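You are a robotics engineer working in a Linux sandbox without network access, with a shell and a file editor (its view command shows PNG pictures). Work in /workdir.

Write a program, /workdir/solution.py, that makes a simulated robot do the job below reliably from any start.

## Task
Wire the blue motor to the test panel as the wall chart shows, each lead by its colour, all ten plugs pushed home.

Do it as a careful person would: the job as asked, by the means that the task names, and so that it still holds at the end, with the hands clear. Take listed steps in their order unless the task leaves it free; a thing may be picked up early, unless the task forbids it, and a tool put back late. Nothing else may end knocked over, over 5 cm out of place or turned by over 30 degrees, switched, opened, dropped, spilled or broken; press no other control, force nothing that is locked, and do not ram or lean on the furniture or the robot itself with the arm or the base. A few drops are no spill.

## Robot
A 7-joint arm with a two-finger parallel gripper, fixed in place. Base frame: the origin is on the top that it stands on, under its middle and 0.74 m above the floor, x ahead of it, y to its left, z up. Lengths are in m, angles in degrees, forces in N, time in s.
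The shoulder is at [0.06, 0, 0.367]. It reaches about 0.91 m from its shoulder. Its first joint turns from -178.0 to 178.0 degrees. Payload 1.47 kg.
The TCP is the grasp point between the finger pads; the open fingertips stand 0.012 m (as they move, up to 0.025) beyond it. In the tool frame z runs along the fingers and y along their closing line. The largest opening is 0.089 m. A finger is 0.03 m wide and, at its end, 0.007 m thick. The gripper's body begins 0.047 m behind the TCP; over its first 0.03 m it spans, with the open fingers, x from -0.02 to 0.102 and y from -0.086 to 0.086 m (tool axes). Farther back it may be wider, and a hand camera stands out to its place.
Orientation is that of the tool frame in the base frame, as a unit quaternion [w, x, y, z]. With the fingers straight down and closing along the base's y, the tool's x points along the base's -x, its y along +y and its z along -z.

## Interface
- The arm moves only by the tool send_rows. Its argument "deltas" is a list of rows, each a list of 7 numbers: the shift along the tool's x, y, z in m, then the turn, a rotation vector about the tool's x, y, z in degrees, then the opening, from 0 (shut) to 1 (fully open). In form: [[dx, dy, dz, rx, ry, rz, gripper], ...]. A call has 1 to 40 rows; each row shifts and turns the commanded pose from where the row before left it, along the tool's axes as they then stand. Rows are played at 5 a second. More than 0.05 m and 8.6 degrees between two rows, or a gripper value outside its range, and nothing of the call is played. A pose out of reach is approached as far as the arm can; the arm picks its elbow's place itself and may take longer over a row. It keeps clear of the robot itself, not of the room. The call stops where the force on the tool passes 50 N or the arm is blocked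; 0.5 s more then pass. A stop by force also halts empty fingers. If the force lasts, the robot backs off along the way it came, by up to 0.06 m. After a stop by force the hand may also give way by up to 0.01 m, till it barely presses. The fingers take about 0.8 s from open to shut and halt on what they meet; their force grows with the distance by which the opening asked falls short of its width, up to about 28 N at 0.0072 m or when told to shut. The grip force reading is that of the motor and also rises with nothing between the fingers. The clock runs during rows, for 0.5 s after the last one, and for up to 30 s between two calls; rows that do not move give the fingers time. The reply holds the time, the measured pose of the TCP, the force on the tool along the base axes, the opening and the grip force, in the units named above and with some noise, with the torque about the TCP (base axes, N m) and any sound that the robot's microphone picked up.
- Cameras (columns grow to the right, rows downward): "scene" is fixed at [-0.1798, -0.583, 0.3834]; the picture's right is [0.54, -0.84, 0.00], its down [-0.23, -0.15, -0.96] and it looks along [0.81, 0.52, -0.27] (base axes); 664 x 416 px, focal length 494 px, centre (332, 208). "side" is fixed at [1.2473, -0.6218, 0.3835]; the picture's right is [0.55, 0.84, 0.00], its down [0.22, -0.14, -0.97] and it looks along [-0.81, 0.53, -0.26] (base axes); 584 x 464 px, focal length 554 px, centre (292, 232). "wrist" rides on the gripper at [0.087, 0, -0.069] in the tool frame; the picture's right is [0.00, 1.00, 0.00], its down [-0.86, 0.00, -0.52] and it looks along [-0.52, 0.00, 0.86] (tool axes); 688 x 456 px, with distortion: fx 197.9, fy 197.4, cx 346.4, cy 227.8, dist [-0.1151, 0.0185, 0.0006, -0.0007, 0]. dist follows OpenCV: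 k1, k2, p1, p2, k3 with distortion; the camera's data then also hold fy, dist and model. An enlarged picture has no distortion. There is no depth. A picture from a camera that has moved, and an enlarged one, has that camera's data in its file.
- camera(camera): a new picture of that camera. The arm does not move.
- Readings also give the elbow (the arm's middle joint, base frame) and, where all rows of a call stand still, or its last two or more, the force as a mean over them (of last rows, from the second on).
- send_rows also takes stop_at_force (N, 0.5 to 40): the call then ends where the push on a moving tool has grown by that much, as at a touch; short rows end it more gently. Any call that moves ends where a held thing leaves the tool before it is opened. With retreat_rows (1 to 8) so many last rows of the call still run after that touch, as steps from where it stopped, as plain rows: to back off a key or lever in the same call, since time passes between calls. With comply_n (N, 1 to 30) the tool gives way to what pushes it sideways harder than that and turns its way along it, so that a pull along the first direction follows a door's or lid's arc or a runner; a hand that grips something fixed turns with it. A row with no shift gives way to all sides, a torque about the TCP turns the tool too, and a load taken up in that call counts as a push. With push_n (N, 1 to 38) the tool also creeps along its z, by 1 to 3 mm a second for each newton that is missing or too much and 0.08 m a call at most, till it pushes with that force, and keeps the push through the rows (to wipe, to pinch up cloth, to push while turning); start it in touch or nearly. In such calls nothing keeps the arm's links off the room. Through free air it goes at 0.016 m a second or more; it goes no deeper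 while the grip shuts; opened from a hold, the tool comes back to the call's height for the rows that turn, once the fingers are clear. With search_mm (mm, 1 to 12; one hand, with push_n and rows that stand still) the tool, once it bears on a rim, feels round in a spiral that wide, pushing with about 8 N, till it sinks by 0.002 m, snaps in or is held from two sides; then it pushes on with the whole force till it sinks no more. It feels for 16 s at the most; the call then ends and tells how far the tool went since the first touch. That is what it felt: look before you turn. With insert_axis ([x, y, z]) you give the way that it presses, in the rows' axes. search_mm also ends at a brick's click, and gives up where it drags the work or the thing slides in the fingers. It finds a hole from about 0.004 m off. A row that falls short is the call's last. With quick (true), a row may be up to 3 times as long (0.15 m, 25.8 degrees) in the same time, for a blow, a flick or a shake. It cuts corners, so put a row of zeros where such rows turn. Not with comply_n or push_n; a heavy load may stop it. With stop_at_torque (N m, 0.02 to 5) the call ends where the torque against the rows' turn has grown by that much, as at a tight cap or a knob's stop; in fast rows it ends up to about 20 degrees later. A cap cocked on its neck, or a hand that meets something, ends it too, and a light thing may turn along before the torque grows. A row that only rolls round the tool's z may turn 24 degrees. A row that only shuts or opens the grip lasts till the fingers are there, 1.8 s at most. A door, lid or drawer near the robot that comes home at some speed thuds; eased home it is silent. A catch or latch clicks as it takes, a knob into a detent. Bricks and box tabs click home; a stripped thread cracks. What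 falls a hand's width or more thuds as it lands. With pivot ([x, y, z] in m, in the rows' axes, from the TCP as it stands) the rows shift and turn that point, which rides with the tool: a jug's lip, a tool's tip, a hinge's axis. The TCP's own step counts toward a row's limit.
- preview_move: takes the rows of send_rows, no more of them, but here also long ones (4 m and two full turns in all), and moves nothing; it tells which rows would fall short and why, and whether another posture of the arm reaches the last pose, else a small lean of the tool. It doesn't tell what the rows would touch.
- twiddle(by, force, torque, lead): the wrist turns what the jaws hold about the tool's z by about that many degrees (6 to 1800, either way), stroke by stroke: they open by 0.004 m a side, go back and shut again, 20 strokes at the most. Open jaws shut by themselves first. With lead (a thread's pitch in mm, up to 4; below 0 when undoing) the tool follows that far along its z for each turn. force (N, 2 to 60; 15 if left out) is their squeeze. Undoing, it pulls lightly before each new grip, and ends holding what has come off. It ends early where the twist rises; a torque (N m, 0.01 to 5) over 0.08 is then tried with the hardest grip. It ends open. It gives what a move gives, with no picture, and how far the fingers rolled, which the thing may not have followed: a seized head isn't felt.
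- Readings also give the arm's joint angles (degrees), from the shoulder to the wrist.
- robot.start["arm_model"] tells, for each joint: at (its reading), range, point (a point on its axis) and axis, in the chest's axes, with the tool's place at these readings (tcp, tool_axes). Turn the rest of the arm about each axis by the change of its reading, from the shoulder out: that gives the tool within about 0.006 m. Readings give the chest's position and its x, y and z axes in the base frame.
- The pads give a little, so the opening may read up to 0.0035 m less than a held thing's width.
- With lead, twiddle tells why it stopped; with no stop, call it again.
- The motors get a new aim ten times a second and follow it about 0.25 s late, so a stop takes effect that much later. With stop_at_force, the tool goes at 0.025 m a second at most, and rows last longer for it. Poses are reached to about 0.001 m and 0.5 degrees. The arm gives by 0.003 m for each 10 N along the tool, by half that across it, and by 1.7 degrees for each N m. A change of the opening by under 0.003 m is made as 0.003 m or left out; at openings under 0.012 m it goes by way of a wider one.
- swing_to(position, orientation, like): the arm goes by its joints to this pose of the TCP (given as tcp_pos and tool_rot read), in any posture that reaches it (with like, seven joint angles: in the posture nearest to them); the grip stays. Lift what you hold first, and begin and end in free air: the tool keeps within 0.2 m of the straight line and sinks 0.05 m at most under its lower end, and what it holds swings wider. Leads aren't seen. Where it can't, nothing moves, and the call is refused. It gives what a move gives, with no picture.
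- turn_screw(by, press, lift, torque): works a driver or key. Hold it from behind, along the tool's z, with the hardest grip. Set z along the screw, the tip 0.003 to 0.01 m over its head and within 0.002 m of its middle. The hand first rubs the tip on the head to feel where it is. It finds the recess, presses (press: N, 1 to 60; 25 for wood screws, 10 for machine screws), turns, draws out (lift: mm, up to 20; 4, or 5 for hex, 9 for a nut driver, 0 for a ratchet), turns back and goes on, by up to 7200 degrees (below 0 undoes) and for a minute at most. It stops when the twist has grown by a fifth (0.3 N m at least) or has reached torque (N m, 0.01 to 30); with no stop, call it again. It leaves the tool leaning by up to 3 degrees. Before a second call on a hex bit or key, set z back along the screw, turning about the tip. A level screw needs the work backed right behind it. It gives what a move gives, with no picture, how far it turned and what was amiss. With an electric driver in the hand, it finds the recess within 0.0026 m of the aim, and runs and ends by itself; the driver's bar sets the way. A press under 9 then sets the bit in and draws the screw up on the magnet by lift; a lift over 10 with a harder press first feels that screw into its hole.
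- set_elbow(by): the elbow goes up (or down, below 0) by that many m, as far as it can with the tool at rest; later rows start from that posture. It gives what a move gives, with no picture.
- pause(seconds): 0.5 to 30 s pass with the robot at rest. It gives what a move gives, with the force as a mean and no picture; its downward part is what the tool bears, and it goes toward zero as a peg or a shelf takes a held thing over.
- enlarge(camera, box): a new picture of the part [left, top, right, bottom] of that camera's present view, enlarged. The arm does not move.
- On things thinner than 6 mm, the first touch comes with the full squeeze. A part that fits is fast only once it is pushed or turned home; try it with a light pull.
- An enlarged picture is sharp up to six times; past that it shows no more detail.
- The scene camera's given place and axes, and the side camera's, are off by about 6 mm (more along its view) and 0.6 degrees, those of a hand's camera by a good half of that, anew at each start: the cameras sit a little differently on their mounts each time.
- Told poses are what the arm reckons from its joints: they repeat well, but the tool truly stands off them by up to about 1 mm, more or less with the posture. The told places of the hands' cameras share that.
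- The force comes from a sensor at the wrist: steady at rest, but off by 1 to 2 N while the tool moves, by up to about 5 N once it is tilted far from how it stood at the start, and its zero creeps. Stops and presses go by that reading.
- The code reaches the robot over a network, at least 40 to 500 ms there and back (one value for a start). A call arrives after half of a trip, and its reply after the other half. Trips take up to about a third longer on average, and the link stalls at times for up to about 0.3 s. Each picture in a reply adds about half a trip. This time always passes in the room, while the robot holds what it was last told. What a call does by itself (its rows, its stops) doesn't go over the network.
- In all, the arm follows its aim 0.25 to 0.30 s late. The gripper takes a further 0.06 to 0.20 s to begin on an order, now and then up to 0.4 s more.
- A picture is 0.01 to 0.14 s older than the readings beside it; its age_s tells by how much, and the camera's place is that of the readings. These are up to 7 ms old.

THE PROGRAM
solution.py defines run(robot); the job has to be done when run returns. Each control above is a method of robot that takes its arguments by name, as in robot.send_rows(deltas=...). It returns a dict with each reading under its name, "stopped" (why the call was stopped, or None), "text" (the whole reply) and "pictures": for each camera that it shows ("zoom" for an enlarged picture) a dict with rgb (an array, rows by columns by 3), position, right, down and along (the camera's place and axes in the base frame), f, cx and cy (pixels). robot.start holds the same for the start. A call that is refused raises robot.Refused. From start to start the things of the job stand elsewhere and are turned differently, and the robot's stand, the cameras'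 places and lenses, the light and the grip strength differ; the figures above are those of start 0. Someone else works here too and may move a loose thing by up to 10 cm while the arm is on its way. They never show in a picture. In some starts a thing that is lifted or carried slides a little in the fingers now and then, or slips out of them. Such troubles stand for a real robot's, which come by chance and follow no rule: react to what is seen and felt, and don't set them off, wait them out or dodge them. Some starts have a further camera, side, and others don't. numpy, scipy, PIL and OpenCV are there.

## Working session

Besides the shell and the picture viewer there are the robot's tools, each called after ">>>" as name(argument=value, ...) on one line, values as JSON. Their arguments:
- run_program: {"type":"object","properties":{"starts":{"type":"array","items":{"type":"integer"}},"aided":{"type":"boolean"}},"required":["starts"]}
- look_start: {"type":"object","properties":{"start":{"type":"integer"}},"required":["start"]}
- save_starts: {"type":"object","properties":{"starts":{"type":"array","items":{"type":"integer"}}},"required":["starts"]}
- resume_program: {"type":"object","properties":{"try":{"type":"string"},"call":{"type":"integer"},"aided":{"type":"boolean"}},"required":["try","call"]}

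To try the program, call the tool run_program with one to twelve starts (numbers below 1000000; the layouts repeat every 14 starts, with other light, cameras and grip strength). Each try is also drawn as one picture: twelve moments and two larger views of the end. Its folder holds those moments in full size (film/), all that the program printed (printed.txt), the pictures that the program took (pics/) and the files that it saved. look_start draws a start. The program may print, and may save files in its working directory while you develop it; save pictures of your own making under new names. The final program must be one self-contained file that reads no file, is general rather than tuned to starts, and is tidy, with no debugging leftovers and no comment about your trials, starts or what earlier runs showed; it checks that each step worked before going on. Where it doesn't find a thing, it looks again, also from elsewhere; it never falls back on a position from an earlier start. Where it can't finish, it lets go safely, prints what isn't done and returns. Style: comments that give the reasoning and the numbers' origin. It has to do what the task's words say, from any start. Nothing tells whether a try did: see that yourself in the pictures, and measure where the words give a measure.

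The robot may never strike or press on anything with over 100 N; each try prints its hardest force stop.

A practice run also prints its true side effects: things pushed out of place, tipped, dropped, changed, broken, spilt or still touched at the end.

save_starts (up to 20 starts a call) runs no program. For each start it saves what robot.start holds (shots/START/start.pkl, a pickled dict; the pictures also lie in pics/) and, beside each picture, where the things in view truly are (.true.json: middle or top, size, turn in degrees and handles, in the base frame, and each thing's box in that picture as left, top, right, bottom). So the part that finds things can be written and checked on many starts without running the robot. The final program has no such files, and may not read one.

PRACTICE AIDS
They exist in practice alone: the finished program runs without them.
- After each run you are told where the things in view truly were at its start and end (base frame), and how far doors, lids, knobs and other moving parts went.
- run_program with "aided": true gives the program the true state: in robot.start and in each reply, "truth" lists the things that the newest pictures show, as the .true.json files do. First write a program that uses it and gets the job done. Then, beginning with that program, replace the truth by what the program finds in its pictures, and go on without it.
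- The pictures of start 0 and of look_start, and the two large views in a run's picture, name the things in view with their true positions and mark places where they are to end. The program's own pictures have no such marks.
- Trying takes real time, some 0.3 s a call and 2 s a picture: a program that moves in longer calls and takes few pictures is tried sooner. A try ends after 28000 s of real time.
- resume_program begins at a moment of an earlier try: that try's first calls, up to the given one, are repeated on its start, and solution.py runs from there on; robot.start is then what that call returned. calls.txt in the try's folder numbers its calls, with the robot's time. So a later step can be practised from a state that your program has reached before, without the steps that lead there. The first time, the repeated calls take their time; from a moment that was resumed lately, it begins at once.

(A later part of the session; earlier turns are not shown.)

View /workdir/runs/022_start2007/film.png

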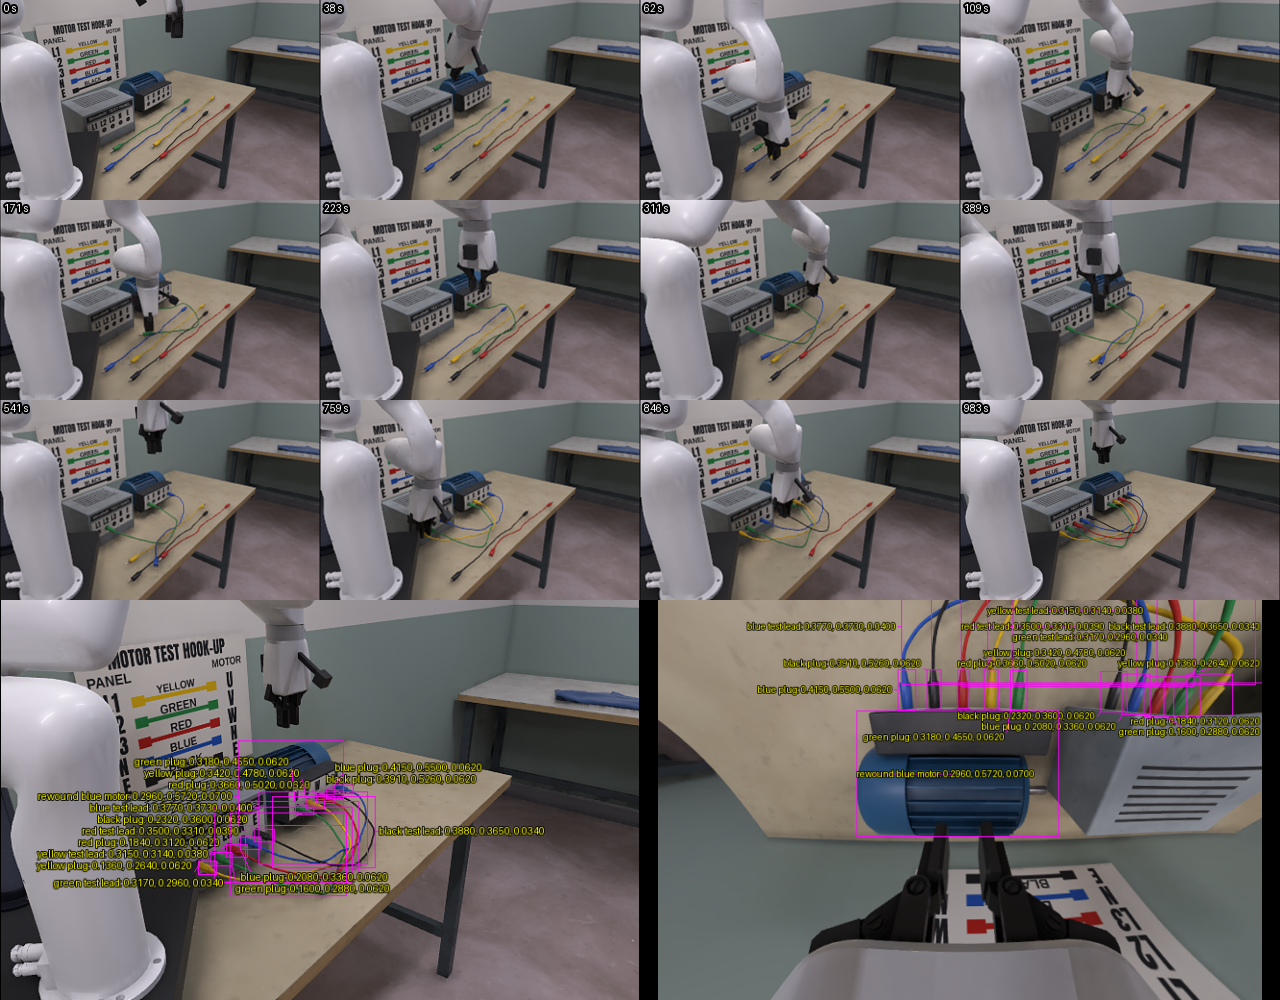

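```bash
cd /workdir && cat > dev/check.py <<'EOF'
"""Checks typed-in true end places: start, then red, black, yellow, blue, green (panel plug, motor plug), motor x y yaw."""
import sys, numpy as np
for line in sys.stdin:
    v = line.split()
    if not v: continue
    start, n = v[0], np.array(v[1:], float)
    pl = n[:20].reshape(5, 2, 2) / 1000; m = n[20:22] / 1000; yaw = np.radians(n[22])
    names = np.array(["red", "black", "yellow", "blue", "green"])
    along = np.array([np.cos(yaw), np.sin(yaw)]); inward = np.array([-along[1], along[0]])
    out = [start]
    for k, want in ((0, "yellow green red blue black"), (1, "green yellow red black blue")):
        p = pl[:, k]; o = np.argsort(p @ along); p = p[o]
        d = np.linalg.svd(p - p.mean(0))[2]
        off = (p - p.mean(0)) @ d[1]
        out.append(f"order {'ok' if ' '.join(names[o]) == want else 'BAD'} pitch {np.round(np.linalg.norm(np.diff(p, axis=0), axis=1) * 1000).astype(int)} offline {np.abs(off).max() * 1000:.1f}")
    out.append(f"motor depth {((m - pl[:, 1]) @ inward).mean() * 1000:.1f}")
    print(" | ".join(out))
EOF
python3 dev/check.py <<'EOF'
2002 347 -22 587 -20 415 -24 617 -36 279 -20 557 -4 381 -23 647 -51 313 -21 527 11 632 68 -27
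2003 705 -20 443 -20 641 -42 409 -18 770 2 477 -21 673 -31 375 -17 738 -9 511 -22 441 -119 178
2004 267 -225 493 -379 321 -266 519 -401 213 -184 468 -356 294 -246 544 -424 240 -204 443 -334 559 -304 -42
2005 414 33 680 28 481 42 714 32 347 23 647 24 448 37 748 36 381 28 613 20 668 126 7
2006 199 376 373 571 253 417 402 588 145 335 344 554 226 396 431 605 172 356 314 536 322 656 30
2007 184 312 366 502 232 360 391 526 136 264 342 478 208 336 415 550 160 288 318 455 296 572 44
2008 394 -57 633 8 461 -53 668 7 326 -61 600 8 428 -55 702 7 360 -59 566 9 634 107 -1
2009 317 -207 477 -401 360 -260 491 -432 274 -155 463 -370 339 -233 505 -462 295 -181 448 -339 566 -358 -65
2010 358 -45 622 -82 426 -39 656 -80 290 -51 588 -83 392 -42 690 -78 324 -48 554 -85 616 17 3
2011 308 -209 478 -403 356 -257 495 -433 260 -161 460 -374 332 -233 513 -462 284 -185 443 -345 562 -352 -59
2012 714 -65 448 -32 647 -77 415 -25 781 -53 481 -40 681 -71 382 -18 748 -59 515 -47 428 -129 167
2013 409 15 669 -58 477 15 703 -58 341 14 635 -58 443 15 737 -57 375 14 601 -58 668 41 0
EOF
```

```text
2002 | order ok pitch [34 34 34 34] offline 0.0 | order ok pitch [34 34 34 34] offline 0.4 | motor depth 98.8
2003 | order ok pitch [34 35 34 34] offline 0.1 | order ok pitch [34 34 34 34] offline 0.4 | motor depth 99.4
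2004 | order ok pitch [34 34 34 34] offline 0.3 | order ok pitch [33 34 34 34] offline 0.4 | motor depth 99.5
2005 | order ok pitch [34 33 34 33] offline 0.4 | order ok pitch [34 33 34 34] offline 0.0 | motor depth 98.8
2006 | order ok pitch [34 34 34 34] offline 0.3 | order ok pitch [35 34 34 34] offline 0.1 | motor depth 99.2
2007 | order ok pitch [34 34 34 34] offline 0.0 | order ok pitch [33 34 35 34] offline 0.2 | motor depth 99.1
2008 | order ok pitch [34 34 34 33] offline 0.0 | order ok pitch [34 33 35 34] offline 0.3 | motor depth 99.2
2009 | order ok pitch [33 34 34 34] offline 0.6 | order ok pitch [34 34 34 33] offline 0.4 | motor depth 98.9
2010 | order ok pitch [34 34 34 34] offline 0.0 | order ok pitch [34 34 34 34] offline 0.4 | motor depth 98.8
2011 | order ok pitch [34 34 34 34] offline 0.0 | order ok pitch [34 34 34 34] offline 0.4 | motor depth 98.6
2012 | order ok pitch [34 35 34 35] offline 0.1 | order ok pitch [35 34 34 34] offline 0.4 | motor depth 98.7
2013 | order ok pitch [34 34 34 34] offline 0.4 | order ok pitch [34 34 34 34] offline 0.4 | motor depth 98.8
```

>>> run_program(starts=[2014,2015,31417,52360,77777,123457,271829,404040,555555,660013,808081,999999], aided=false)

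```text
start 2014: the program ran to its end; ended at 674 s after 378 calls; force stops 0; side effects: none; picture: runs/023_start2014/film.png
truly, at the start (base frame, m): red test lead middle [0.499, 0.269, 0.003]; red plug middle [0.342, 0.096, 0.006], turned -91.0 degrees; red plug middle [0.655, 0.442, 0.006], turned -72.0 degrees; black test lead middle [0.414, 0.298, 0.004]; black plug middle [0.243, 0.14, 0.006], turned -85.0 degrees; black plug middle [0.567, 0.472, 0.007], turned 59.0 degrees; yellow test lead middle [0.512, 0.391, 0.003]; yellow plug middle [0.329, 0.246, 0.006], turned -79.0 degrees; yellow plug middle [0.694, 0.536, 0.006], turned -150.0 degrees; blue test lead middle [0.333, 0.383, 0.003]; blue plug middle [0.186, 0.202, 0.006], turned -131.0 degrees; blue plug middle [0.48, 0.564, 0.006], turned -70.0 degrees; green test lead middle [0.37, 0.508, 0.003]; green plug middle [0.217, 0.332, 0.006], turned -98.0 degrees; green plug middle [0.523, 0.684, 0.006], turned -61.0 degrees; grey test panel middle [0.13, 0.461, 0.07], turned 51.0 degrees
truly, at the end (base frame, m): red test lead middle [0.371, 0.399, 0.036]; red plug middle [0.197, 0.406, 0.062], turned 164.0 degrees; red plug middle [0.398, 0.552, 0.062], turned -89.0 degrees; black test lead middle [0.407, 0.434, 0.036]; black plug middle [0.24, 0.458, 0.062], turned 65.0 degrees; black plug middle [0.422, 0.576, 0.062], turned -101.0 degrees; yellow test lead middle [0.336, 0.37, 0.036]; yellow plug middle [0.155, 0.353, 0.062], turned 107.0 degrees; yellow plug middle [0.374, 0.528, 0.062], turned -124.0 degrees; blue test lead middle [0.377, 0.441, 0.032]; blue plug middle [0.219, 0.432, 0.062], turned -79.0 degrees; blue plug middle [0.446, 0.6, 0.062], turned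 -135.0 degrees; green test lead middle [0.349, 0.386, 0.026]; green plug middle [0.176, 0.379, 0.062], turned 140.0 degrees; green plug middle [0.349, 0.504, 0.062], turned 45.0 degrees; rewound blue motor middle [0.327, 0.622, 0.07], turned 45.0 degrees
All ten plugs are home.

start 2015: the program ran to its end; ended at 1365 s after 797 calls; force stops 0; side effects: none; picture: runs/023_start2015/film.png
truly, at the start (base frame, m): red test lead middle [0.46, 0.181, 0.003]; red plug middle [0.292, 0.019, 0.006], turned -95.0 degrees; red plug middle [0.628, 0.342, 0.006], turned -76.0 degrees; black test lead middle [0.422, 0.207, 0.003]; black plug middle [0.258, 0.041, 0.006], turned -71.0 degrees; black plug middle [0.587, 0.372, 0.006], turned -83.0 degrees; yellow test lead middle [0.461, 0.299, 0.003]; yellow plug middle [0.31, 0.121, 0.006], turned -68.0 degrees; yellow plug middle [0.612, 0.476, 0.006], turned -102.0 degrees; blue test lead middle [0.359, 0.253, 0.003]; blue plug middle [0.201, 0.082, 0.006], turned -134.0 degrees; blue plug middle [0.517, 0.425, 0.006], turned -73.0 degrees; green test lead middle [0.412, 0.346, 0.003]; green plug middle [0.254, 0.174, 0.006], turned -100.0 degrees; green plug middle [0.568, 0.518, 0.006], turned -63.0 degrees
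truly, at the end (base frame, m): red test lead middle [0.434, 0.277, 0.038]; red plug middle [0.269, 0.268, 0.062], turned 83.0 degrees; red plug middle [0.455, 0.444, 0.062], turned 48.0 degrees; black test lead middle [0.449, 0.301, 0.032]; black plug middle [0.318, 0.315, 0.062], turned 53.0 degrees; black plug middle [0.478, 0.469, 0.062], turned 47.0 degrees; yellow test lead middle [0.399, 0.264, 0.033]; yellow plug middle [0.22, 0.221, 0.062], turned 45.0 degrees; yellow plug middle [0.433, 0.419, 0.062], turned 26.0 degrees; blue test lead middle [0.465, 0.325, 0.033]; blue plug middle [0.293, 0.291, 0.062], turned -148.0 degrees; blue plug middle [0.501, 0.494, 0.062], turned -126.0 degrees; green test lead middle [0.407, 0.251, 0.032]; green plug middle [0.244, 0.244, 0.062], turned 52.0 degrees; green plug middle [0.41, 0.394, 0.062], turned 48.0 degrees; rewound blue motor middle [0.382, 0.51, 0.07], turned 48.0 degrees
All ten plugs are home.

start 31417: the program ran to its end; ended at 636 s after 394 calls; force stops 0; side effects: none; picture: runs/023_start31417/film.png
truly, at the start (base frame, m): red test lead middle [0.42, 0.154, 0.003]; red plug middle [0.647, 0.19, 0.006], turned -101.0 degrees; red plug middle [0.193, 0.115, 0.006], turned 98.0 degrees; black test lead middle [0.562, 0.147, 0.004]; black plug middle [0.793, 0.153, 0.006], turned 76.0 degrees; black plug middle [0.33, 0.157, 0.007], turned -166.0 degrees; yellow test lead middle [0.515, 0.111, 0.003]; yellow plug middle [0.746, 0.119, 0.006], turned 61.0 degrees; yellow plug middle [0.3, 0.045, 0.006], turned 104.0 degrees; blue test lead middle [0.652, 0.064, 0.003]; blue plug middle [0.885, 0.053, 0.006], turned -4.0 degrees; blue plug middle [0.42, 0.075, 0.006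], turned 57.0 degrees; green test lead middle [0.425, 0.009, 0.003]; green plug middle [0.655, 0.047, 0.006], turned 42.0 degrees; green plug middle [0.195, -0.03, 0.006], turned 79.0 degrees; rewound blue motor middle [0.44, -0.118, 0.07], turned 178.0 degrees
truly, at the end (base frame, m): red test lead middle [0.551, 0.082, 0.035]; red plug middle [0.706, -0.02, 0.062], turned -57.0 degrees; red plug middle [0.443, -0.019, 0.062], turned -178.0 degrees; black test lead middle [0.522, 0.08, 0.034]; black plug middle [0.641, -0.042, 0.062], turned -146.0 degrees; black plug middle [0.409, -0.018, 0.062], turned 168.0 degrees; yellow test lead middle [0.604, 0.087, 0.034]; yellow plug middle [0.77, 0.002, 0.062], turned -161.0 degrees; yellow plug middle [0.477, -0.02, 0.062], turned 163.0 degrees; blue test lead middle [0.525, 0.072, 0.031]; blue plug middle [0.674, -0.031, 0.062], turned -161.0 degrees; blue plug middle [0.375, -0.017, 0.062], turned 178.0 degrees; green test lead middle [0.583, 0.079, 0.031]; green plug middle [0.738, -0.009, 0.062], turned -105.0 degrees; green plug middle [0.51, -0.022, 0.062], turned 19.0 degrees; rewound blue motor middle [0.44, -0.118, 0.07], turned 178.0 degrees
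All ten plugs are home.

start 52360: the program ran to its end; ended at 801 s after 395 calls; force stops 0; side effects: none; picture: runs/023_start52360/film.png
truly, at the start (base frame, m): red test lead middle [0.574, -0.255, 0.003]; red plug middle [0.343, -0.266, 0.006], turned -88.0 degrees; red plug middle [0.805, -0.252, 0.006], turned -99.0 degrees; black test lead middle [0.504, -0.243, 0.005]; black plug middle [0.273, -0.239, 0.006], turned 90.0 degrees; black plug middle [0.733, -0.269, 0.006], turned -91.0 degrees; yellow test lead middle [0.584, -0.173, 0.003]; yellow plug middle [0.352, -0.157, 0.006], turned -105.0 degrees; yellow plug middle [0.814, -0.177, 0.006], turned -150.0 degrees; blue test lead middle [0.473, -0.173, 0.004]; blue plug middle [0.244, -0.191, 0.006], turned 92.0 degrees; blue plug middle [0.699, -0.13, 0.006], turned -79.0 degrees; green test lead middle [0.618, -0.063, 0.003]; green plug middle [0.386, -0.038, 0.006], turned -153.0 degrees; green plug middle [0.85, -0.087, 0.006], turned -116.0 degrees; grey test panel middle [0.35, 0.065, 0.07], turned -2.0 degrees
truly, at the end (base frame, m): red test lead middle [0.446, -0.13, 0.035]; red plug middle [0.347, -0.022, 0.062], turned 19.0 degrees; red plug middle [0.587, -0.02, 0.062], turned 75.0 degrees; black test lead middle [0.496, -0.142, 0.031]; black plug middle [0.415, -0.024, 0.062], turned -2.0 degrees; black plug middle [0.617, -0.036, 0.062], turned -27.0 degrees; yellow test lead middle [0.415, -0.113, 0.03]; yellow plug middle [0.279, -0.02, 0.062], turned -1.0 degrees; yellow plug middle [0.557, -0.004, 0.062], turned -42.0 degrees; blue test lead middle [0.483, -0.13, 0.028]; blue plug middle [0.381, -0.023, 0.062], turned -2.0 degrees; blue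 plug middle [0.647, -0.051, 0.062], turned -113.0 degrees; green test lead middle [0.424, -0.112, 0.041]; green plug middle [0.313, -0.021, 0.062], turned 178.0 degrees; green plug middle [0.527, 0.011, 0.062], turned -27.0 degrees; rewound blue motor middle [0.632, 0.068, 0.07], turned -27.0 degrees
All ten plugs are home.

start 77777: the program ran to its end; ended at 800 s after 484 calls; force stops 0; side effects: none; picture: runs/023_start77777/film.png
truly, at the start (base frame, m): red test lead middle [0.286, -0.498, 0.003]; red plug middle [0.113, -0.343, 0.006], turned 180.0 degrees; red plug middle [0.46, -0.654, 0.006], turned -161.0 degrees; black test lead middle [0.22, -0.395, 0.003]; black plug middle [0.05, -0.236, 0.006], turned -160.0 degrees; black plug middle [0.39, -0.554, 0.006], turned -171.0 degrees; yellow test lead middle [0.363, -0.459, 0.003]; yellow plug middle [0.196, -0.297, 0.006], turned -162.0 degrees; yellow plug middle [0.531, -0.621, 0.006], turned 165.0 degrees; blue test lead middle [0.311, -0.325, 0.003]; blue plug middle [0.154, -0.152, 0.006], turned 130.0 degrees; blue plug middle [0.468, -0.497, 0.006], turned -168.0 degrees; green test lead middle [0.391, -0.377, 0.003]; green plug middle [0.246, -0.194, 0.006], turned 161.0 degrees; green plug middle [0.536, -0.559, 0.006], turned -162.0 degrees; grey test panel middle [0.384, -0.152, 0.07], turned -51.0 degrees
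truly, at the end (base frame, m): red test lead middle [0.315, -0.37, 0.033]; red plug middle [0.317, -0.207, 0.062], turned -145.0 degrees; red plug middle [0.477, -0.401, 0.062], turned -80.0 degrees; black test lead middle [0.332, -0.407, 0.031]; black plug middle [0.36, -0.26, 0.062], turned -27.0 degrees; black plug middle [0.491, -0.432, 0.062], turned -168.0 degrees; yellow test lead middle [0.291, -0.328, 0.04]; yellow plug middle [0.274, -0.155, 0.062], turned -50.0 degrees; yellow plug middle [0.463, -0.37, 0.062], turned -75.0 degrees; blue test lead middle [0.338, -0.404, 0.031]; blue plug middle [0.339, -0.234, 0.062], turned 2.0 degrees; blue plug middle [0.506, -0.463, 0.062], turned -120.0 degrees; green test lead middle [0.282, -0.328, 0.03]; green plug middle [0.295, -0.181, 0.062], turned -15.0 degrees; green plug middle [0.448, -0.339, 0.062], turned -66.0 degrees; rewound blue motor middle [0.566, -0.358, 0.07], turned -65.0 degrees
All ten plugs are home.

start 123457: the program ran to its end; ended at 1074 s after 559 calls; force stops 0; side effects: none; picture: runs/023_start123457/film.png
truly, at the start (base frame, m): red test lead middle [0.5, 0.349, 0.003]; red plug middle [0.329, 0.191, 0.006], turned 165.0 degrees; red plug middle [0.672, 0.506, 0.006], turned -90.0 degrees; black test lead middle [0.394, 0.281, 0.003]; black plug middle [0.236, 0.11, 0.006], turned -70.0 degrees; black plug middle [0.553, 0.452, 0.006], turned -80.0 degrees; yellow test lead middle [0.475, 0.43, 0.003]; yellow plug middle [0.316, 0.259, 0.006], turned -71.0 degrees; yellow plug middle [0.634, 0.6, 0.006], turned -104.0 degrees; blue test lead middle [0.316, 0.331, 0.003]; blue plug middle [0.161, 0.158, 0.006], turned -134.0 degrees; blue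 plug middle [0.471, 0.505, 0.006], turned -72.0 degrees; green test lead middle [0.343, 0.421, 0.003]; green plug middle [0.181, 0.253, 0.006], turned -101.0 degrees; green plug middle [0.505, 0.589, 0.006], turned -64.0 degrees; grey test panel middle [0.124, 0.364, 0.07], turned 38.0 degrees
truly, at the end (base frame, m): red test lead middle [0.35, 0.335, 0.037]; red plug middle [0.184, 0.31, 0.062], turned -30.0 degrees; red plug middle [0.366, 0.502, 0.062], turned -126.0 degrees; black test lead middle [0.385, 0.362, 0.031]; black plug middle [0.233, 0.358, 0.062], turned 76.0 degrees; black plug middle [0.391, 0.526, 0.062], turned 44.0 degrees; yellow test lead middle [0.312, 0.315, 0.043]; yellow plug middle [0.135, 0.263, 0.062], turned 45.0 degrees; yellow plug middle [0.342, 0.478, 0.062], turned 44.0 degrees; blue test lead middle [0.375, 0.373, 0.036]; blue plug middle [0.208, 0.334, 0.062], turned 44.0 degrees; blue plug middle [0.415, 0.55, 0.062], turned 28.0 degrees; green test lead middle [0.321, 0.316, 0.03]; green plug middle [0.16, 0.286, 0.062], turned 44.0 degrees; green plug middle [0.318, 0.455, 0.062], turned 40.0 degrees; rewound blue motor middle [0.296, 0.572, 0.07], turned 44.0 degrees
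All ten plugs are home.

start 271829: the program ran to its end; ended at 746 s after 431 calls; force stops 0; side effects: none; picture: runs/023_start271829/film.png
truly, at the start (base frame, m): red test lead middle [0.5, 0.349, 0.003]; red plug middle [0.329, 0.191, 0.006], turned 165.0 degrees; red plug middle [0.672, 0.506, 0.006], turned -90.0 degrees; black test lead middle [0.394, 0.281, 0.003]; black plug middle [0.236, 0.11, 0.006], turned -70.0 degrees; black plug middle [0.553, 0.452, 0.006], turned -80.0 degrees; yellow test lead middle [0.475, 0.43, 0.003]; yellow plug middle [0.316, 0.259, 0.006], turned -71.0 degrees; yellow plug middle [0.634, 0.601, 0.006], turned -104.0 degrees; blue test lead middle [0.316, 0.331, 0.003]; blue plug middle [0.161, 0.158, 0.006], turned -134.0 degrees; blue plug middle [0.471, 0.505, 0.006], turned -72.0 degrees; green test lead middle [0.343, 0.421, 0.003]; green plug middle [0.181, 0.253, 0.006], turned -101.0 degrees; green plug middle [0.505, 0.589, 0.006], turned -64.0 degrees; grey test panel middle [0.124, 0.364, 0.07], turned 38.0 degrees
truly, at the end (base frame, m): red test lead middle [0.349, 0.33, 0.042]; red plug middle [0.184, 0.311, 0.062], turned 130.0 degrees; red plug middle [0.366, 0.502, 0.062], turned 172.0 degrees; black test lead middle [0.388, 0.364, 0.036]; black plug middle [0.232, 0.359, 0.062], turned 136.0 degrees; black plug middle [0.39, 0.526, 0.062], turned -103.0 degrees; yellow test lead middle [0.311, 0.306, 0.044]; yellow plug middle [0.136, 0.264, 0.062], turned 45.0 degrees; yellow plug middle [0.342, 0.478, 0.062], turned 25.0 degrees; blue test lead middle [0.382, 0.374, 0.039]; blue plug middle [0.208, 0.335, 0.062], turned 45.0 degrees; blue plug middle [0.415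, 0.55, 0.062], turned 30.0 degrees; green test lead middle [0.324, 0.305, 0.033]; green plug middle [0.16, 0.287, 0.062], turned 45.0 degrees; green plug middle [0.317, 0.455, 0.062], turned 36.0 degrees; rewound blue motor middle [0.296, 0.572, 0.07], turned 44.0 degrees
All ten plugs are home.

start 404040: the program ran to its end; ended at 737 s after 393 calls; force stops 0; side effects: none; picture: runs/023_start404040/film.png
truly, at the start (base frame, m): red test lead middle [0.574, -0.255, 0.003]; red plug middle [0.344, -0.266, 0.006], turned -88.0 degrees; red plug middle [0.805, -0.252, 0.006], turned -98.0 degrees; black test lead middle [0.504, -0.243, 0.005]; black plug middle [0.273, -0.239, 0.006], turned 90.0 degrees; black plug middle [0.733, -0.268, 0.006], turned -91.0 degrees; yellow test lead middle [0.584, -0.173, 0.003]; yellow plug middle [0.353, -0.157, 0.006], turned -105.0 degrees; yellow plug middle [0.814, -0.177, 0.006], turned -150.0 degrees; blue test lead middle [0.473, -0.173, 0.004]; blue plug middle [0.244, -0.191, 0.006], turned 92.0 degrees; blue plug middle [0.699, -0.129, 0.006], turned -79.0 degrees; green test lead middle [0.618, -0.063, 0.003]; green plug middle [0.386, -0.038, 0.006], turned -153.0 degrees; green plug middle [0.85, -0.086, 0.006], turned -116.0 degrees; grey test panel middle [0.35, 0.065, 0.07], turned -2.0 degrees
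truly, at the end (base frame, m): red test lead middle [0.446, -0.13, 0.035]; red plug middle [0.347, -0.022, 0.062], turned 167.0 degrees; red plug middle [0.587, -0.02, 0.062], turned 140.0 degrees; black test lead middle [0.496, -0.142, 0.03]; black plug middle [0.415, -0.024, 0.062], turned -2.0 degrees; black plug middle [0.617, -0.036, 0.062], turned -28.0 degrees; yellow test lead middle [0.416, -0.114, 0.03]; yellow plug middle [0.279, -0.02, 0.062], turned -1.0 degrees; yellow plug middle [0.557, -0.004, 0.062], turned -63.0 degrees; blue test lead middle [0.479, -0.13, 0.03]; blue plug middle [0.381, -0.023, 0.062], turned 6.0 degrees; blue plug middle [0.647, -0.051, 0.062], turned -58.0 degrees; green test lead middle [0.395, -0.112, 0.036]; green plug middle [0.313, -0.021, 0.062], turned 178.0 degrees; green plug middle [0.527, 0.011, 0.062], turned -28.0 degrees; rewound blue motor middle [0.632, 0.069, 0.07], turned -27.0 degrees
All ten plugs are home.

start 555555: the program ran to its end; ended at 929 s after 533 calls; force stops 0; side effects: none; picture: runs/023_start555555/film.png
truly, at the start (base frame, m): red test lead middle [0.286, -0.498, 0.003]; red plug middle [0.113, -0.343, 0.006], turned 180.0 degrees; red plug middle [0.46, -0.654, 0.006], turned -161.0 degrees; black test lead middle [0.22, -0.395, 0.003]; black plug middle [0.05, -0.236, 0.006], turned -160.0 degrees; black plug middle [0.39, -0.554, 0.006], turned -171.0 degrees; yellow test lead middle [0.363, -0.459, 0.003]; yellow plug middle [0.196, -0.297, 0.006], turned -162.0 degrees; yellow plug middle [0.531, -0.621, 0.006], turned 165.0 degrees; blue test lead middle [0.311, -0.325, 0.003]; blue plug middle [0.154, -0.152, 0.006], turned 130.0 degrees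; blue plug middle [0.468, -0.497, 0.006], turned -168.0 degrees; green test lead middle [0.391, -0.377, 0.003]; green plug middle [0.246, -0.194, 0.006], turned 161.0 degrees; green plug middle [0.536, -0.559, 0.006], turned -162.0 degrees; grey test panel middle [0.384, -0.152, 0.07], turned -51.0 degrees
truly, at the end (base frame, m): red test lead middle [0.315, -0.37, 0.033]; red plug middle [0.317, -0.207, 0.062], turned 167.0 degrees; red plug middle [0.477, -0.401, 0.062], turned -76.0 degrees; black test lead middle [0.332, -0.407, 0.03]; black plug middle [0.36, -0.26, 0.062], turned 94.0 degrees; black plug middle [0.491, -0.432, 0.062], turned -103.0 degrees; yellow test lead middle [0.295, -0.329, 0.033]; yellow plug middle [0.274, -0.155, 0.062], turned -50.0 degrees; yellow plug middle [0.463, -0.37, 0.062], turned -103.0 degrees; blue test lead middle [0.337, -0.399, 0.031]; blue plug middle [0.339, -0.234, 0.062], turned 116.0 degrees; blue plug middle [0.506, -0.463, 0.062], turned 174.0 degrees; green test lead middle [0.279, -0.323, 0.03]; green plug middle [0.295, -0.181, 0.062], turned 114.0 degrees; green plug middle [0.448, -0.339, 0.062], turned -90.0 degrees; rewound blue motor middle [0.566, -0.358, 0.07], turned -65.0 degrees
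All ten plugs are home.

start 660013: the program ran to its end; ended at 1121 s after 648 calls; force stops 0; side effects: none; picture: runs/023_start660013/film.png
truly, at the start (base frame, m): red test lead middle [0.625, -0.24, 0.003]; red plug middle [0.392, -0.247, 0.006], turned -137.0 degrees; red plug middle [0.858, -0.232, 0.006], turned -118.0 degrees; black test lead middle [0.437, -0.196, 0.003]; black plug middle [0.204, -0.189, 0.006], turned -118.0 degrees; black plug middle [0.67, -0.203, 0.006], turned -130.0 degrees; yellow test lead middle [0.658, -0.097, 0.003]; yellow plug middle [0.441, -0.039, 0.006], turned -101.0 degrees; yellow plug middle [0.871, -0.156, 0.006], turned -92.0 degrees; blue test lead middle [0.479, -0.151, 0.003]; blue plug middle [0.246, -0.153, 0.006], turned 170.0 degrees; blue plug middle [0.712, -0.151, 0.006], turned -112.0 degrees; green test lead middle [0.562, -0.099, 0.004]; green plug middle [0.332, -0.066, 0.006], turned -172.0 degrees; green plug middle [0.793, -0.122, 0.006], turned -82.0 degrees; grey test panel middle [0.408, 0.102, 0.07], turned 0.0 degrees
truly, at the end (base frame, m): red test lead middle [0.53, -0.122, 0.034]; red plug middle [0.409, 0.015, 0.062], turned 112.0 degrees; red plug middle [0.669, -0.057, 0.062], turned 141.0 degrees; black test lead middle [0.58, -0.128, 0.034]; black plug middle [0.477, 0.015, 0.062], turned 4.0 degrees; black plug middle [0.704, -0.057, 0.062], turned -138.0 degrees; yellow test lead middle [0.481, -0.113, 0.03]; yellow plug middle [0.341, 0.014, 0.062], turned 1.0 degrees; yellow plug middle [0.635, -0.058, 0.062], turned 0.0 degrees; blue test lead middle [0.586, -0.111, 0.041]; blue plug middle [0.443, 0.015, 0.062], turned 87.0 degrees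; blue plug middle [0.737, -0.057, 0.062], turned -180.0 degrees; green test lead middle [0.481, -0.12, 0.03]; green plug middle [0.375, 0.014, 0.062], turned 6.0 degrees; green plug middle [0.602, -0.058, 0.062], turned 1.0 degrees; rewound blue motor middle [0.668, 0.042, 0.07], turned 0.0 degrees
All ten plugs are home.

start 808081: the program ran to its end; ended at 708 s after 405 calls; force stops 0; side effects: none; picture: runs/023_start808081/film.png
truly, at the start (base frame, m): red test lead middle [0.42, 0.154, 0.003]; red plug middle [0.647, 0.19, 0.006], turned -101.0 degrees; red plug middle [0.193, 0.115, 0.006], turned 98.0 degrees; black test lead middle [0.562, 0.147, 0.004]; black plug middle [0.793, 0.153, 0.006], turned 76.0 degrees; black plug middle [0.33, 0.157, 0.007], turned -166.0 degrees; yellow test lead middle [0.515, 0.111, 0.003]; yellow plug middle [0.746, 0.119, 0.006], turned 61.0 degrees; yellow plug middle [0.3, 0.045, 0.006], turned 104.0 degrees; blue test lead middle [0.652, 0.064, 0.003]; blue plug middle [0.885, 0.053, 0.006], turned -4.0 degrees; blue plug middle [0.42, 0.075, 0.006], turned 57.0 degrees; green test lead middle [0.425, 0.009, 0.003]; green plug middle [0.655, 0.047, 0.006], turned 42.0 degrees; green plug middle [0.195, -0.03, 0.006], turned 79.0 degrees; rewound blue motor middle [0.44, -0.118, 0.07], turned 178.0 degrees
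truly, at the end (base frame, m): red test lead middle [0.552, 0.083, 0.035]; red plug middle [0.706, -0.02, 0.062], turned 88.0 degrees; red plug middle [0.443, -0.019, 0.062], turned -28.0 degrees; black test lead middle [0.521, 0.08, 0.034]; black plug middle [0.641, -0.042, 0.062], turned -10.0 degrees; black plug middle [0.409, -0.018, 0.062], turned 132.0 degrees; yellow test lead middle [0.604, 0.087, 0.034]; yellow plug middle [0.77, 0.002, 0.062], turned -161.0 degrees; yellow plug middle [0.477, -0.021, 0.062], turned 157.0 degrees; blue test lead middle [0.524, 0.072, 0.03]; blue plug middle [0.674, -0.031, 0.062], turned -161.0 degrees; blue plug middle [0.375, -0.017, 0.062], turned 178.0 degrees; green test lead middle [0.583, 0.078, 0.031]; green plug middle [0.738, -0.009, 0.062], turned -119.0 degrees; green plug middle [0.511, -0.022, 0.062], turned 141.0 degrees; rewound blue motor middle [0.44, -0.119, 0.07], turned 178.0 degrees
All ten plugs are home.

start 999999: the program ran to its end; ended at 1015 s after 487 calls; force stops 0; side effects: none; picture: runs/023_start999999/film.png
truly, at the start (base frame, m): red test lead middle [0.286, -0.498, 0.003]; red plug middle [0.113, -0.343, 0.006], turned 180.0 degrees; red plug middle [0.46, -0.654, 0.006], turned -161.0 degrees; black test lead middle [0.22, -0.395, 0.003]; black plug middle [0.05, -0.236, 0.006], turned -160.0 degrees; black plug middle [0.39, -0.554, 0.006], turned -171.0 degrees; yellow test lead middle [0.363, -0.459, 0.003]; yellow plug middle [0.196, -0.297, 0.006], turned -162.0 degrees; yellow plug middle [0.531, -0.621, 0.006], turned 165.0 degrees; blue test lead middle [0.311, -0.325, 0.003]; blue plug middle [0.154, -0.152, 0.006], turned 130.0 degrees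; blue plug middle [0.468, -0.497, 0.006], turned -168.0 degrees; green test lead middle [0.391, -0.377, 0.003]; green plug middle [0.246, -0.194, 0.006], turned 161.0 degrees; green plug middle [0.536, -0.559, 0.006], turned -162.0 degrees
truly, at the end (base frame, m): red test lead middle [0.315, -0.37, 0.034]; red plug middle [0.317, -0.207, 0.062], turned -102.0 degrees; red plug middle [0.477, -0.401, 0.062], turned -108.0 degrees; black test lead middle [0.332, -0.407, 0.031]; black plug middle [0.36, -0.26, 0.062], turned 50.0 degrees; black plug middle [0.491, -0.432, 0.062], turned -173.0 degrees; yellow test lead middle [0.291, -0.328, 0.039]; yellow plug middle [0.274, -0.155, 0.062], turned -50.0 degrees; yellow plug middle [0.463, -0.37, 0.062], turned -81.0 degrees; blue test lead middle [0.338, -0.404, 0.031]; blue plug middle [0.339, -0.234, 0.062], turned -50.0 degrees; blue plug middle [0.506, -0.463, 0.062], turned -65.0 degrees; green test lead middle [0.283, -0.33, 0.03]; green plug middle [0.295, -0.181, 0.062], turned 93.0 degrees; green plug middle [0.448, -0.339, 0.062], turned -73.0 degrees; rewound blue motor middle [0.566, -0.358, 0.07], turned -65.0 degrees
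All ten plugs are home.
```

```bash
cd /workdir && python3 dev/check.py <<'EOF'
2014 197 406 398 552 240 458 422 576 155 353 374 528 219 432 446 600 176 379 349 504 327 622 45
2015 269 268 455 444 318 315 478 469 220 221 433 419 293 291 501 494 244 244 410 394 382 510 48
31417 706 -20 443 -19 641 -42 409 -18 770 2 477 -20 674 -31 375 -17 738 -9 510 -22 440 -118 178
52360 347 -22 587 -20 415 -24 617 -36 279 -20 557 -4 381 -23 647 -51 313 -21 527 11 632 68 -27
77777 317 -207 477 -401 360 -260 491 -432 274 -155 463 -370 339 -234 506 -463 295 -181 448 -339 566 -358 -65
123457 184 310 366 502 233 358 391 526 135 263 342 478 208 334 415 550 160 286 318 455 296 572 44
271829 184 311 366 502 232 359 390 526 136 264 342 478 208 335 415 550 160 287 317 455 296 572 44
404040 347 -22 587 -20 415 -24 617 -36 279 -20 557 -4 381 -23 647 -51 313 -21 527 11 632 69 -27
555555 317 -207 477 -401 360 -260 491 -432 274 -155 463 -370 339 -234 506 -463 295 -181 448 -339 566 -358 -65
660013 409 15 669 -57 477 15 704 -57 341 14 635 -58 443 15 737 -57 375 14 602 -58 668 42 0
808081 706 -20 443 -19 641 -42 409 -18 770 2 477 -21 674 -31 375 -17 738 -9 511 -22 440 -119 178
999999 317 -207 477 -401 360 -260 491 -432 274 -155 463 -370 339 -234 506 -463 295 -181 448 -339 566 -358 -65
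EOF
ls runs/023_start2015/pics | head -20; ls runs/023_start2015/pics | wc -l; cat runs/023_start2015/pics/$(ls runs/023_start2015/pics | grep zoom.json | sed -n 20p); head -c 600 runs/023_start2015/calls.txt; cat dev/debug.py; cat dev/sum.sh
```

```text
2014 | order ok pitch [33 34 34 33] offline 0.6 | order ok pitch [35 34 34 34] offline 0.3 | motor depth 99.6
2015 | order ok pitch [33 35 33 35] offline 0.0 | order ok pitch [34 33 34 34] offline 0.3 | motor depth 98.7
31417 | order ok pitch [34 34 34 35] offline 0.1 | order ok pitch [33 34 34 34] offline 0.4 | motor depth 98.8
52360 | order ok pitch [34 34 34 34] offline 0.0 | order ok pitch [34 34 34 34] offline 0.4 | motor depth 98.8
77777 | order ok pitch [33 34 35 33] offline 0.3 | order ok pitch [34 34 34 34] offline 0.4 | motor depth 98.8
123457 | order ok pitch [34 34 34 35] offline 0.6 | order ok pitch [33 34 35 34] offline 0.2 | motor depth 99.1
271829 | order ok pitch [33 34 34 34] offline 0.3 | order ok pitch [34 34 34 35] offline 0.6 | motor depth 98.8
404040 | order ok pitch [34 34 34 34] offline 0.0 | order ok pitch [34 34 34 34] offline 0.4 | motor depth 99.7
555555 | order ok pitch [33 34 35 33] offline 0.3 | order ok pitch [34 34 34 34] offline 0.4 | motor depth 98.8
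660013 | order ok pitch [34 34 34 34] offline 0.4 | order ok pitch [33 34 35 33] offline 0.4 | motor depth 99.4
808081 | order ok pitch [34 34 34 35] offline 0.1 | order ok pitch [34 34 34 34] offline 0.4 | motor depth 99.6
999999 | order ok pitch [33 34 35 33] offline 0.3 | order ok pitch [34 34 34 34] offline 0.4 | motor depth 98.8
000_scene.json
000_scene.png
000_side.json
000_side.png
000_wrist.json
000_wrist.png
004_zoom.json
004_zoom.png
005_zoom.json
005_zoom.png
006_zoom.json
006_zoom.png
008_zoom.json
008_zoom.png
010_zoom.json
010_zoom.png
013_zoom.json
013_zoom.png
015_zoom.json
015_zoom.png
192
{"position": [0.474, 0.2473, 0.3999], "right": [-0.6935, -0.7205, 0.0005], "down": [-0.6408, 0.6172, 0.4566], "along": [-0.3293, 0.3163, -0.8896], "f": 295.8, "cx": 595.7, "cy": 409.0, "age_s": 0.024}1 1.9 s swing_to
2 7.3 s swing_to
3 7.5 s enlarge
4 7.9 s enlarge
5 8.2 s enlarge
6 9.8 s swing_to
7 10.0 s enlarge
8 11.8 s swing_to
9 12.1 s enlarge
10 13.7 s swing_to
11 13.9 s enlarge
12 16.2 s swing_to
13 16.5 s enlarge
14 18.4 s swing_to
15 18.7 s enlarge
16 20.2 s swing_to
17 20.4 s enlarge
18 22.1 s swing_to
19 22.3 s enlarge
20 24.3 s swing_to
21 24.6 s enlarge
22 24.9 s enlarge
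23 28.8 s send_rows
24 30.6 s swing_to
25 32.3 s send_rows
26 35.1 s send_rows
27 36.0 s send_rows
28 37.0 s send_rows
29 39.8 s send_rows
30 40.8 s send_rows
31 49.9 s send_rows
32 51.6 s swing_to
33 51.8 s e

# ---- development only
import pickle as _pickle
_JOB=[None]; _N=[0]
def log(*a):
    j=_JOB[0]
    if j is None: return
    with open('log.txt','a') as f: print(f"[{_N[0]} t{j.arm.reply['clock']:.0f}]",*a,file=f)
class _Spy:
    def __init__(s,robot): s.__dict__['r']=robot
    def __getattr__(s,k):
        v=getattr(s.r,k)
        if k in ('start','Refused') or not callable(v): return v
        def f(**kw):
            _N[0]+=1
            r=v(**kw)
            with open('trace.txt','a') as g:
                print(_N[0],k,{a:b for a,b in kw.items() if a not in ('deltas','orientation','like')},len(kw.get('deltas',[])),'t',r.get('clock'),r.get('tcp_pos'),'F',r.get('force'),'gap',r.get('finger_gap'),'J',r.get('joint angles'),'STOP' if r.get('stopped') else '',r.get('stopped') or '',[l for l in r['text'].splitlines() if 'heard' in l or 'short' in l or 'reach' in l],file=g)
            if k=='enlarge':
                a=_JOB[0].arm
                _pickle.dump(dict(data=r['pictures']['zoom'],tcp=a.position,axes=a.axes,gap=a.gap,mount=a.mount,pose=(a.pose.position,a.pose.yaw,a.pose.lean),truth=r.get('truth')),open(f'look{_N[0]:04d}.pkl','wb'))
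            return r
        return f
_init=Job.__init__
def _i(self,robot):
    _init(self,_Spy(robot)); _JOB[0]=self
Job.__init__=_i
_pinit=Planner.__init__
def _p(self,room,view,leads):
    j=_JOB[0]
    _pickle.dump(dict(bench=(j.bench.centre,j.bench.yaw),devices=[(d.centre,d.yaw,d.name,0,d.lettering) for d in j.devices],mount=j.arm.mount,
        leads=[(l.colour,[(e.device.name,e.index,e.inserted,e.home) for e in l.ends],l.tried,l.drags) for l in leads],n=_SURVEY[0]),open(f'state{_SURVEY[0]:04d}.pkl','wb'))
    _pinit(self,room,view,leads)
Planner.__init__=_p
_SURVEY=[0]
_survey=Job.survey
def _s(self,*a):
    _ov=self.overlook
    def ov(*a,**k):
        _ov(*a,**k); _SURVEY[0]=_N[0]+2
    self.overlook=ov
    try: return _survey(self,*a)
    finally: del self.overlook
Job.survey=_s
def _wrap(name,before=None,after=None):
    old=getattr(Job,name)
    def new(self,*a,**k):
        m=before(self,*a,**k) if before else None
        r=old(self,*a,**k)
        if after: after(self,m,r,*a,**k)
        return r
    setattr(Job,name,new)
def _step(self,step):
    if isinstance(step,Drag): log(step.lead.colour,"Drag","RAKE" if not step.gap else "plug" if step.thickness>0.01 else "cable",np.round(step.start.position[:2],3),np.round((step.goal.position-step.start.position)[:2],3),round((step.goal.yaw-step.start.yaw)/DEG),"HIGH" if step.lift>0.05 else "")
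    else: log(step.end,"Pick")
_wrap('carry_out',_step)
_wrap('relocate',lambda s,d:(d.centre,d.yaw),lambda s,m,r,d:log('relocated',d.name,np.round(d.centre-m[0],4),round((d.yaw-m[1])/DEG,1)))
_wrap('inspect',None,lambda s,m,r,d,h:log('inspect',d.name,{e.colour:round(g*1000,1) for e,g in r.items()}))
_wrap('push',lambda s,*a,**k:s.arm.snaps,lambda s,m,r,*a,**k:log('push','ok' if r else 'JAM','snaps',s.arm.snaps-m))
_wrap('insert',lambda s,*a:_N[0],lambda s,m,r,e,aim:log('insert',r,'calls',_N[0]-m,'miss',np.round((s.arm.position-aim.position)@np.array([e.device.along,e.device.inward,UP]).T,4)))
_wrap('press_home',lambda s,e,p:log('boot',e,round(p,4)))
_wrap('touch_down',None,lambda s,m,r,g,gap,*a:log('   down',round(1000*(s.arm.position[2]-TIP_CLEARANCE-0.0003-touch_height(g.lean,gap)),1)))
_wrap('read_wiring',None,lambda s,m,r,l:log('wiring',[(l.colour,[(e.device.name[0],e.index) for e in l.ends]) for l in s.leads]))
_tinit=Trouble.__init__
def _t(self,*a):
    _tinit(self,*a); log('TROUBLE',*a)
Trouble.__init__=_t
_run=run
def run(robot):
    _run(robot)
    _JOB[0].survey()
#!/bin/bash
cd /workdir
for d in runs/$1_start*; do f=$d/log.txt; echo "${d#runs/}: t $(tail -1 $f | sed 's/\].*//; s/.* t//') drags $(grep -c Drag $f) picks $(grep -c Pick $f) troubles $(grep -c TROUBLE $f) snaps $(grep -c snap $d/trace.txt) jam $(grep -c JAM $f) boot $(grep -c boot $f) reloc $(grep -c relocated $f) thud $(grep -c thud $d/trace.txt) F50 $(grep -c 'limit at' $d/trace.txt) maxgap $(grep inspect $f | tail -2 | grep -o ': [-0-9.N]*' | tr -d ': ' | sort -g | tail -1)"; done
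grep -h TROUBLE runs/$1_start*/log.txt | sed 's/.*TROUBLE//; s/[0-9.]\+ m/# m/; s/red\|green\|blue\|yellow\|black/C/' | sort | uniq -c
grep -h wiring runs/$1_start*/log.txt | sed 's/.*wiring//' | sort | uniq -c
```

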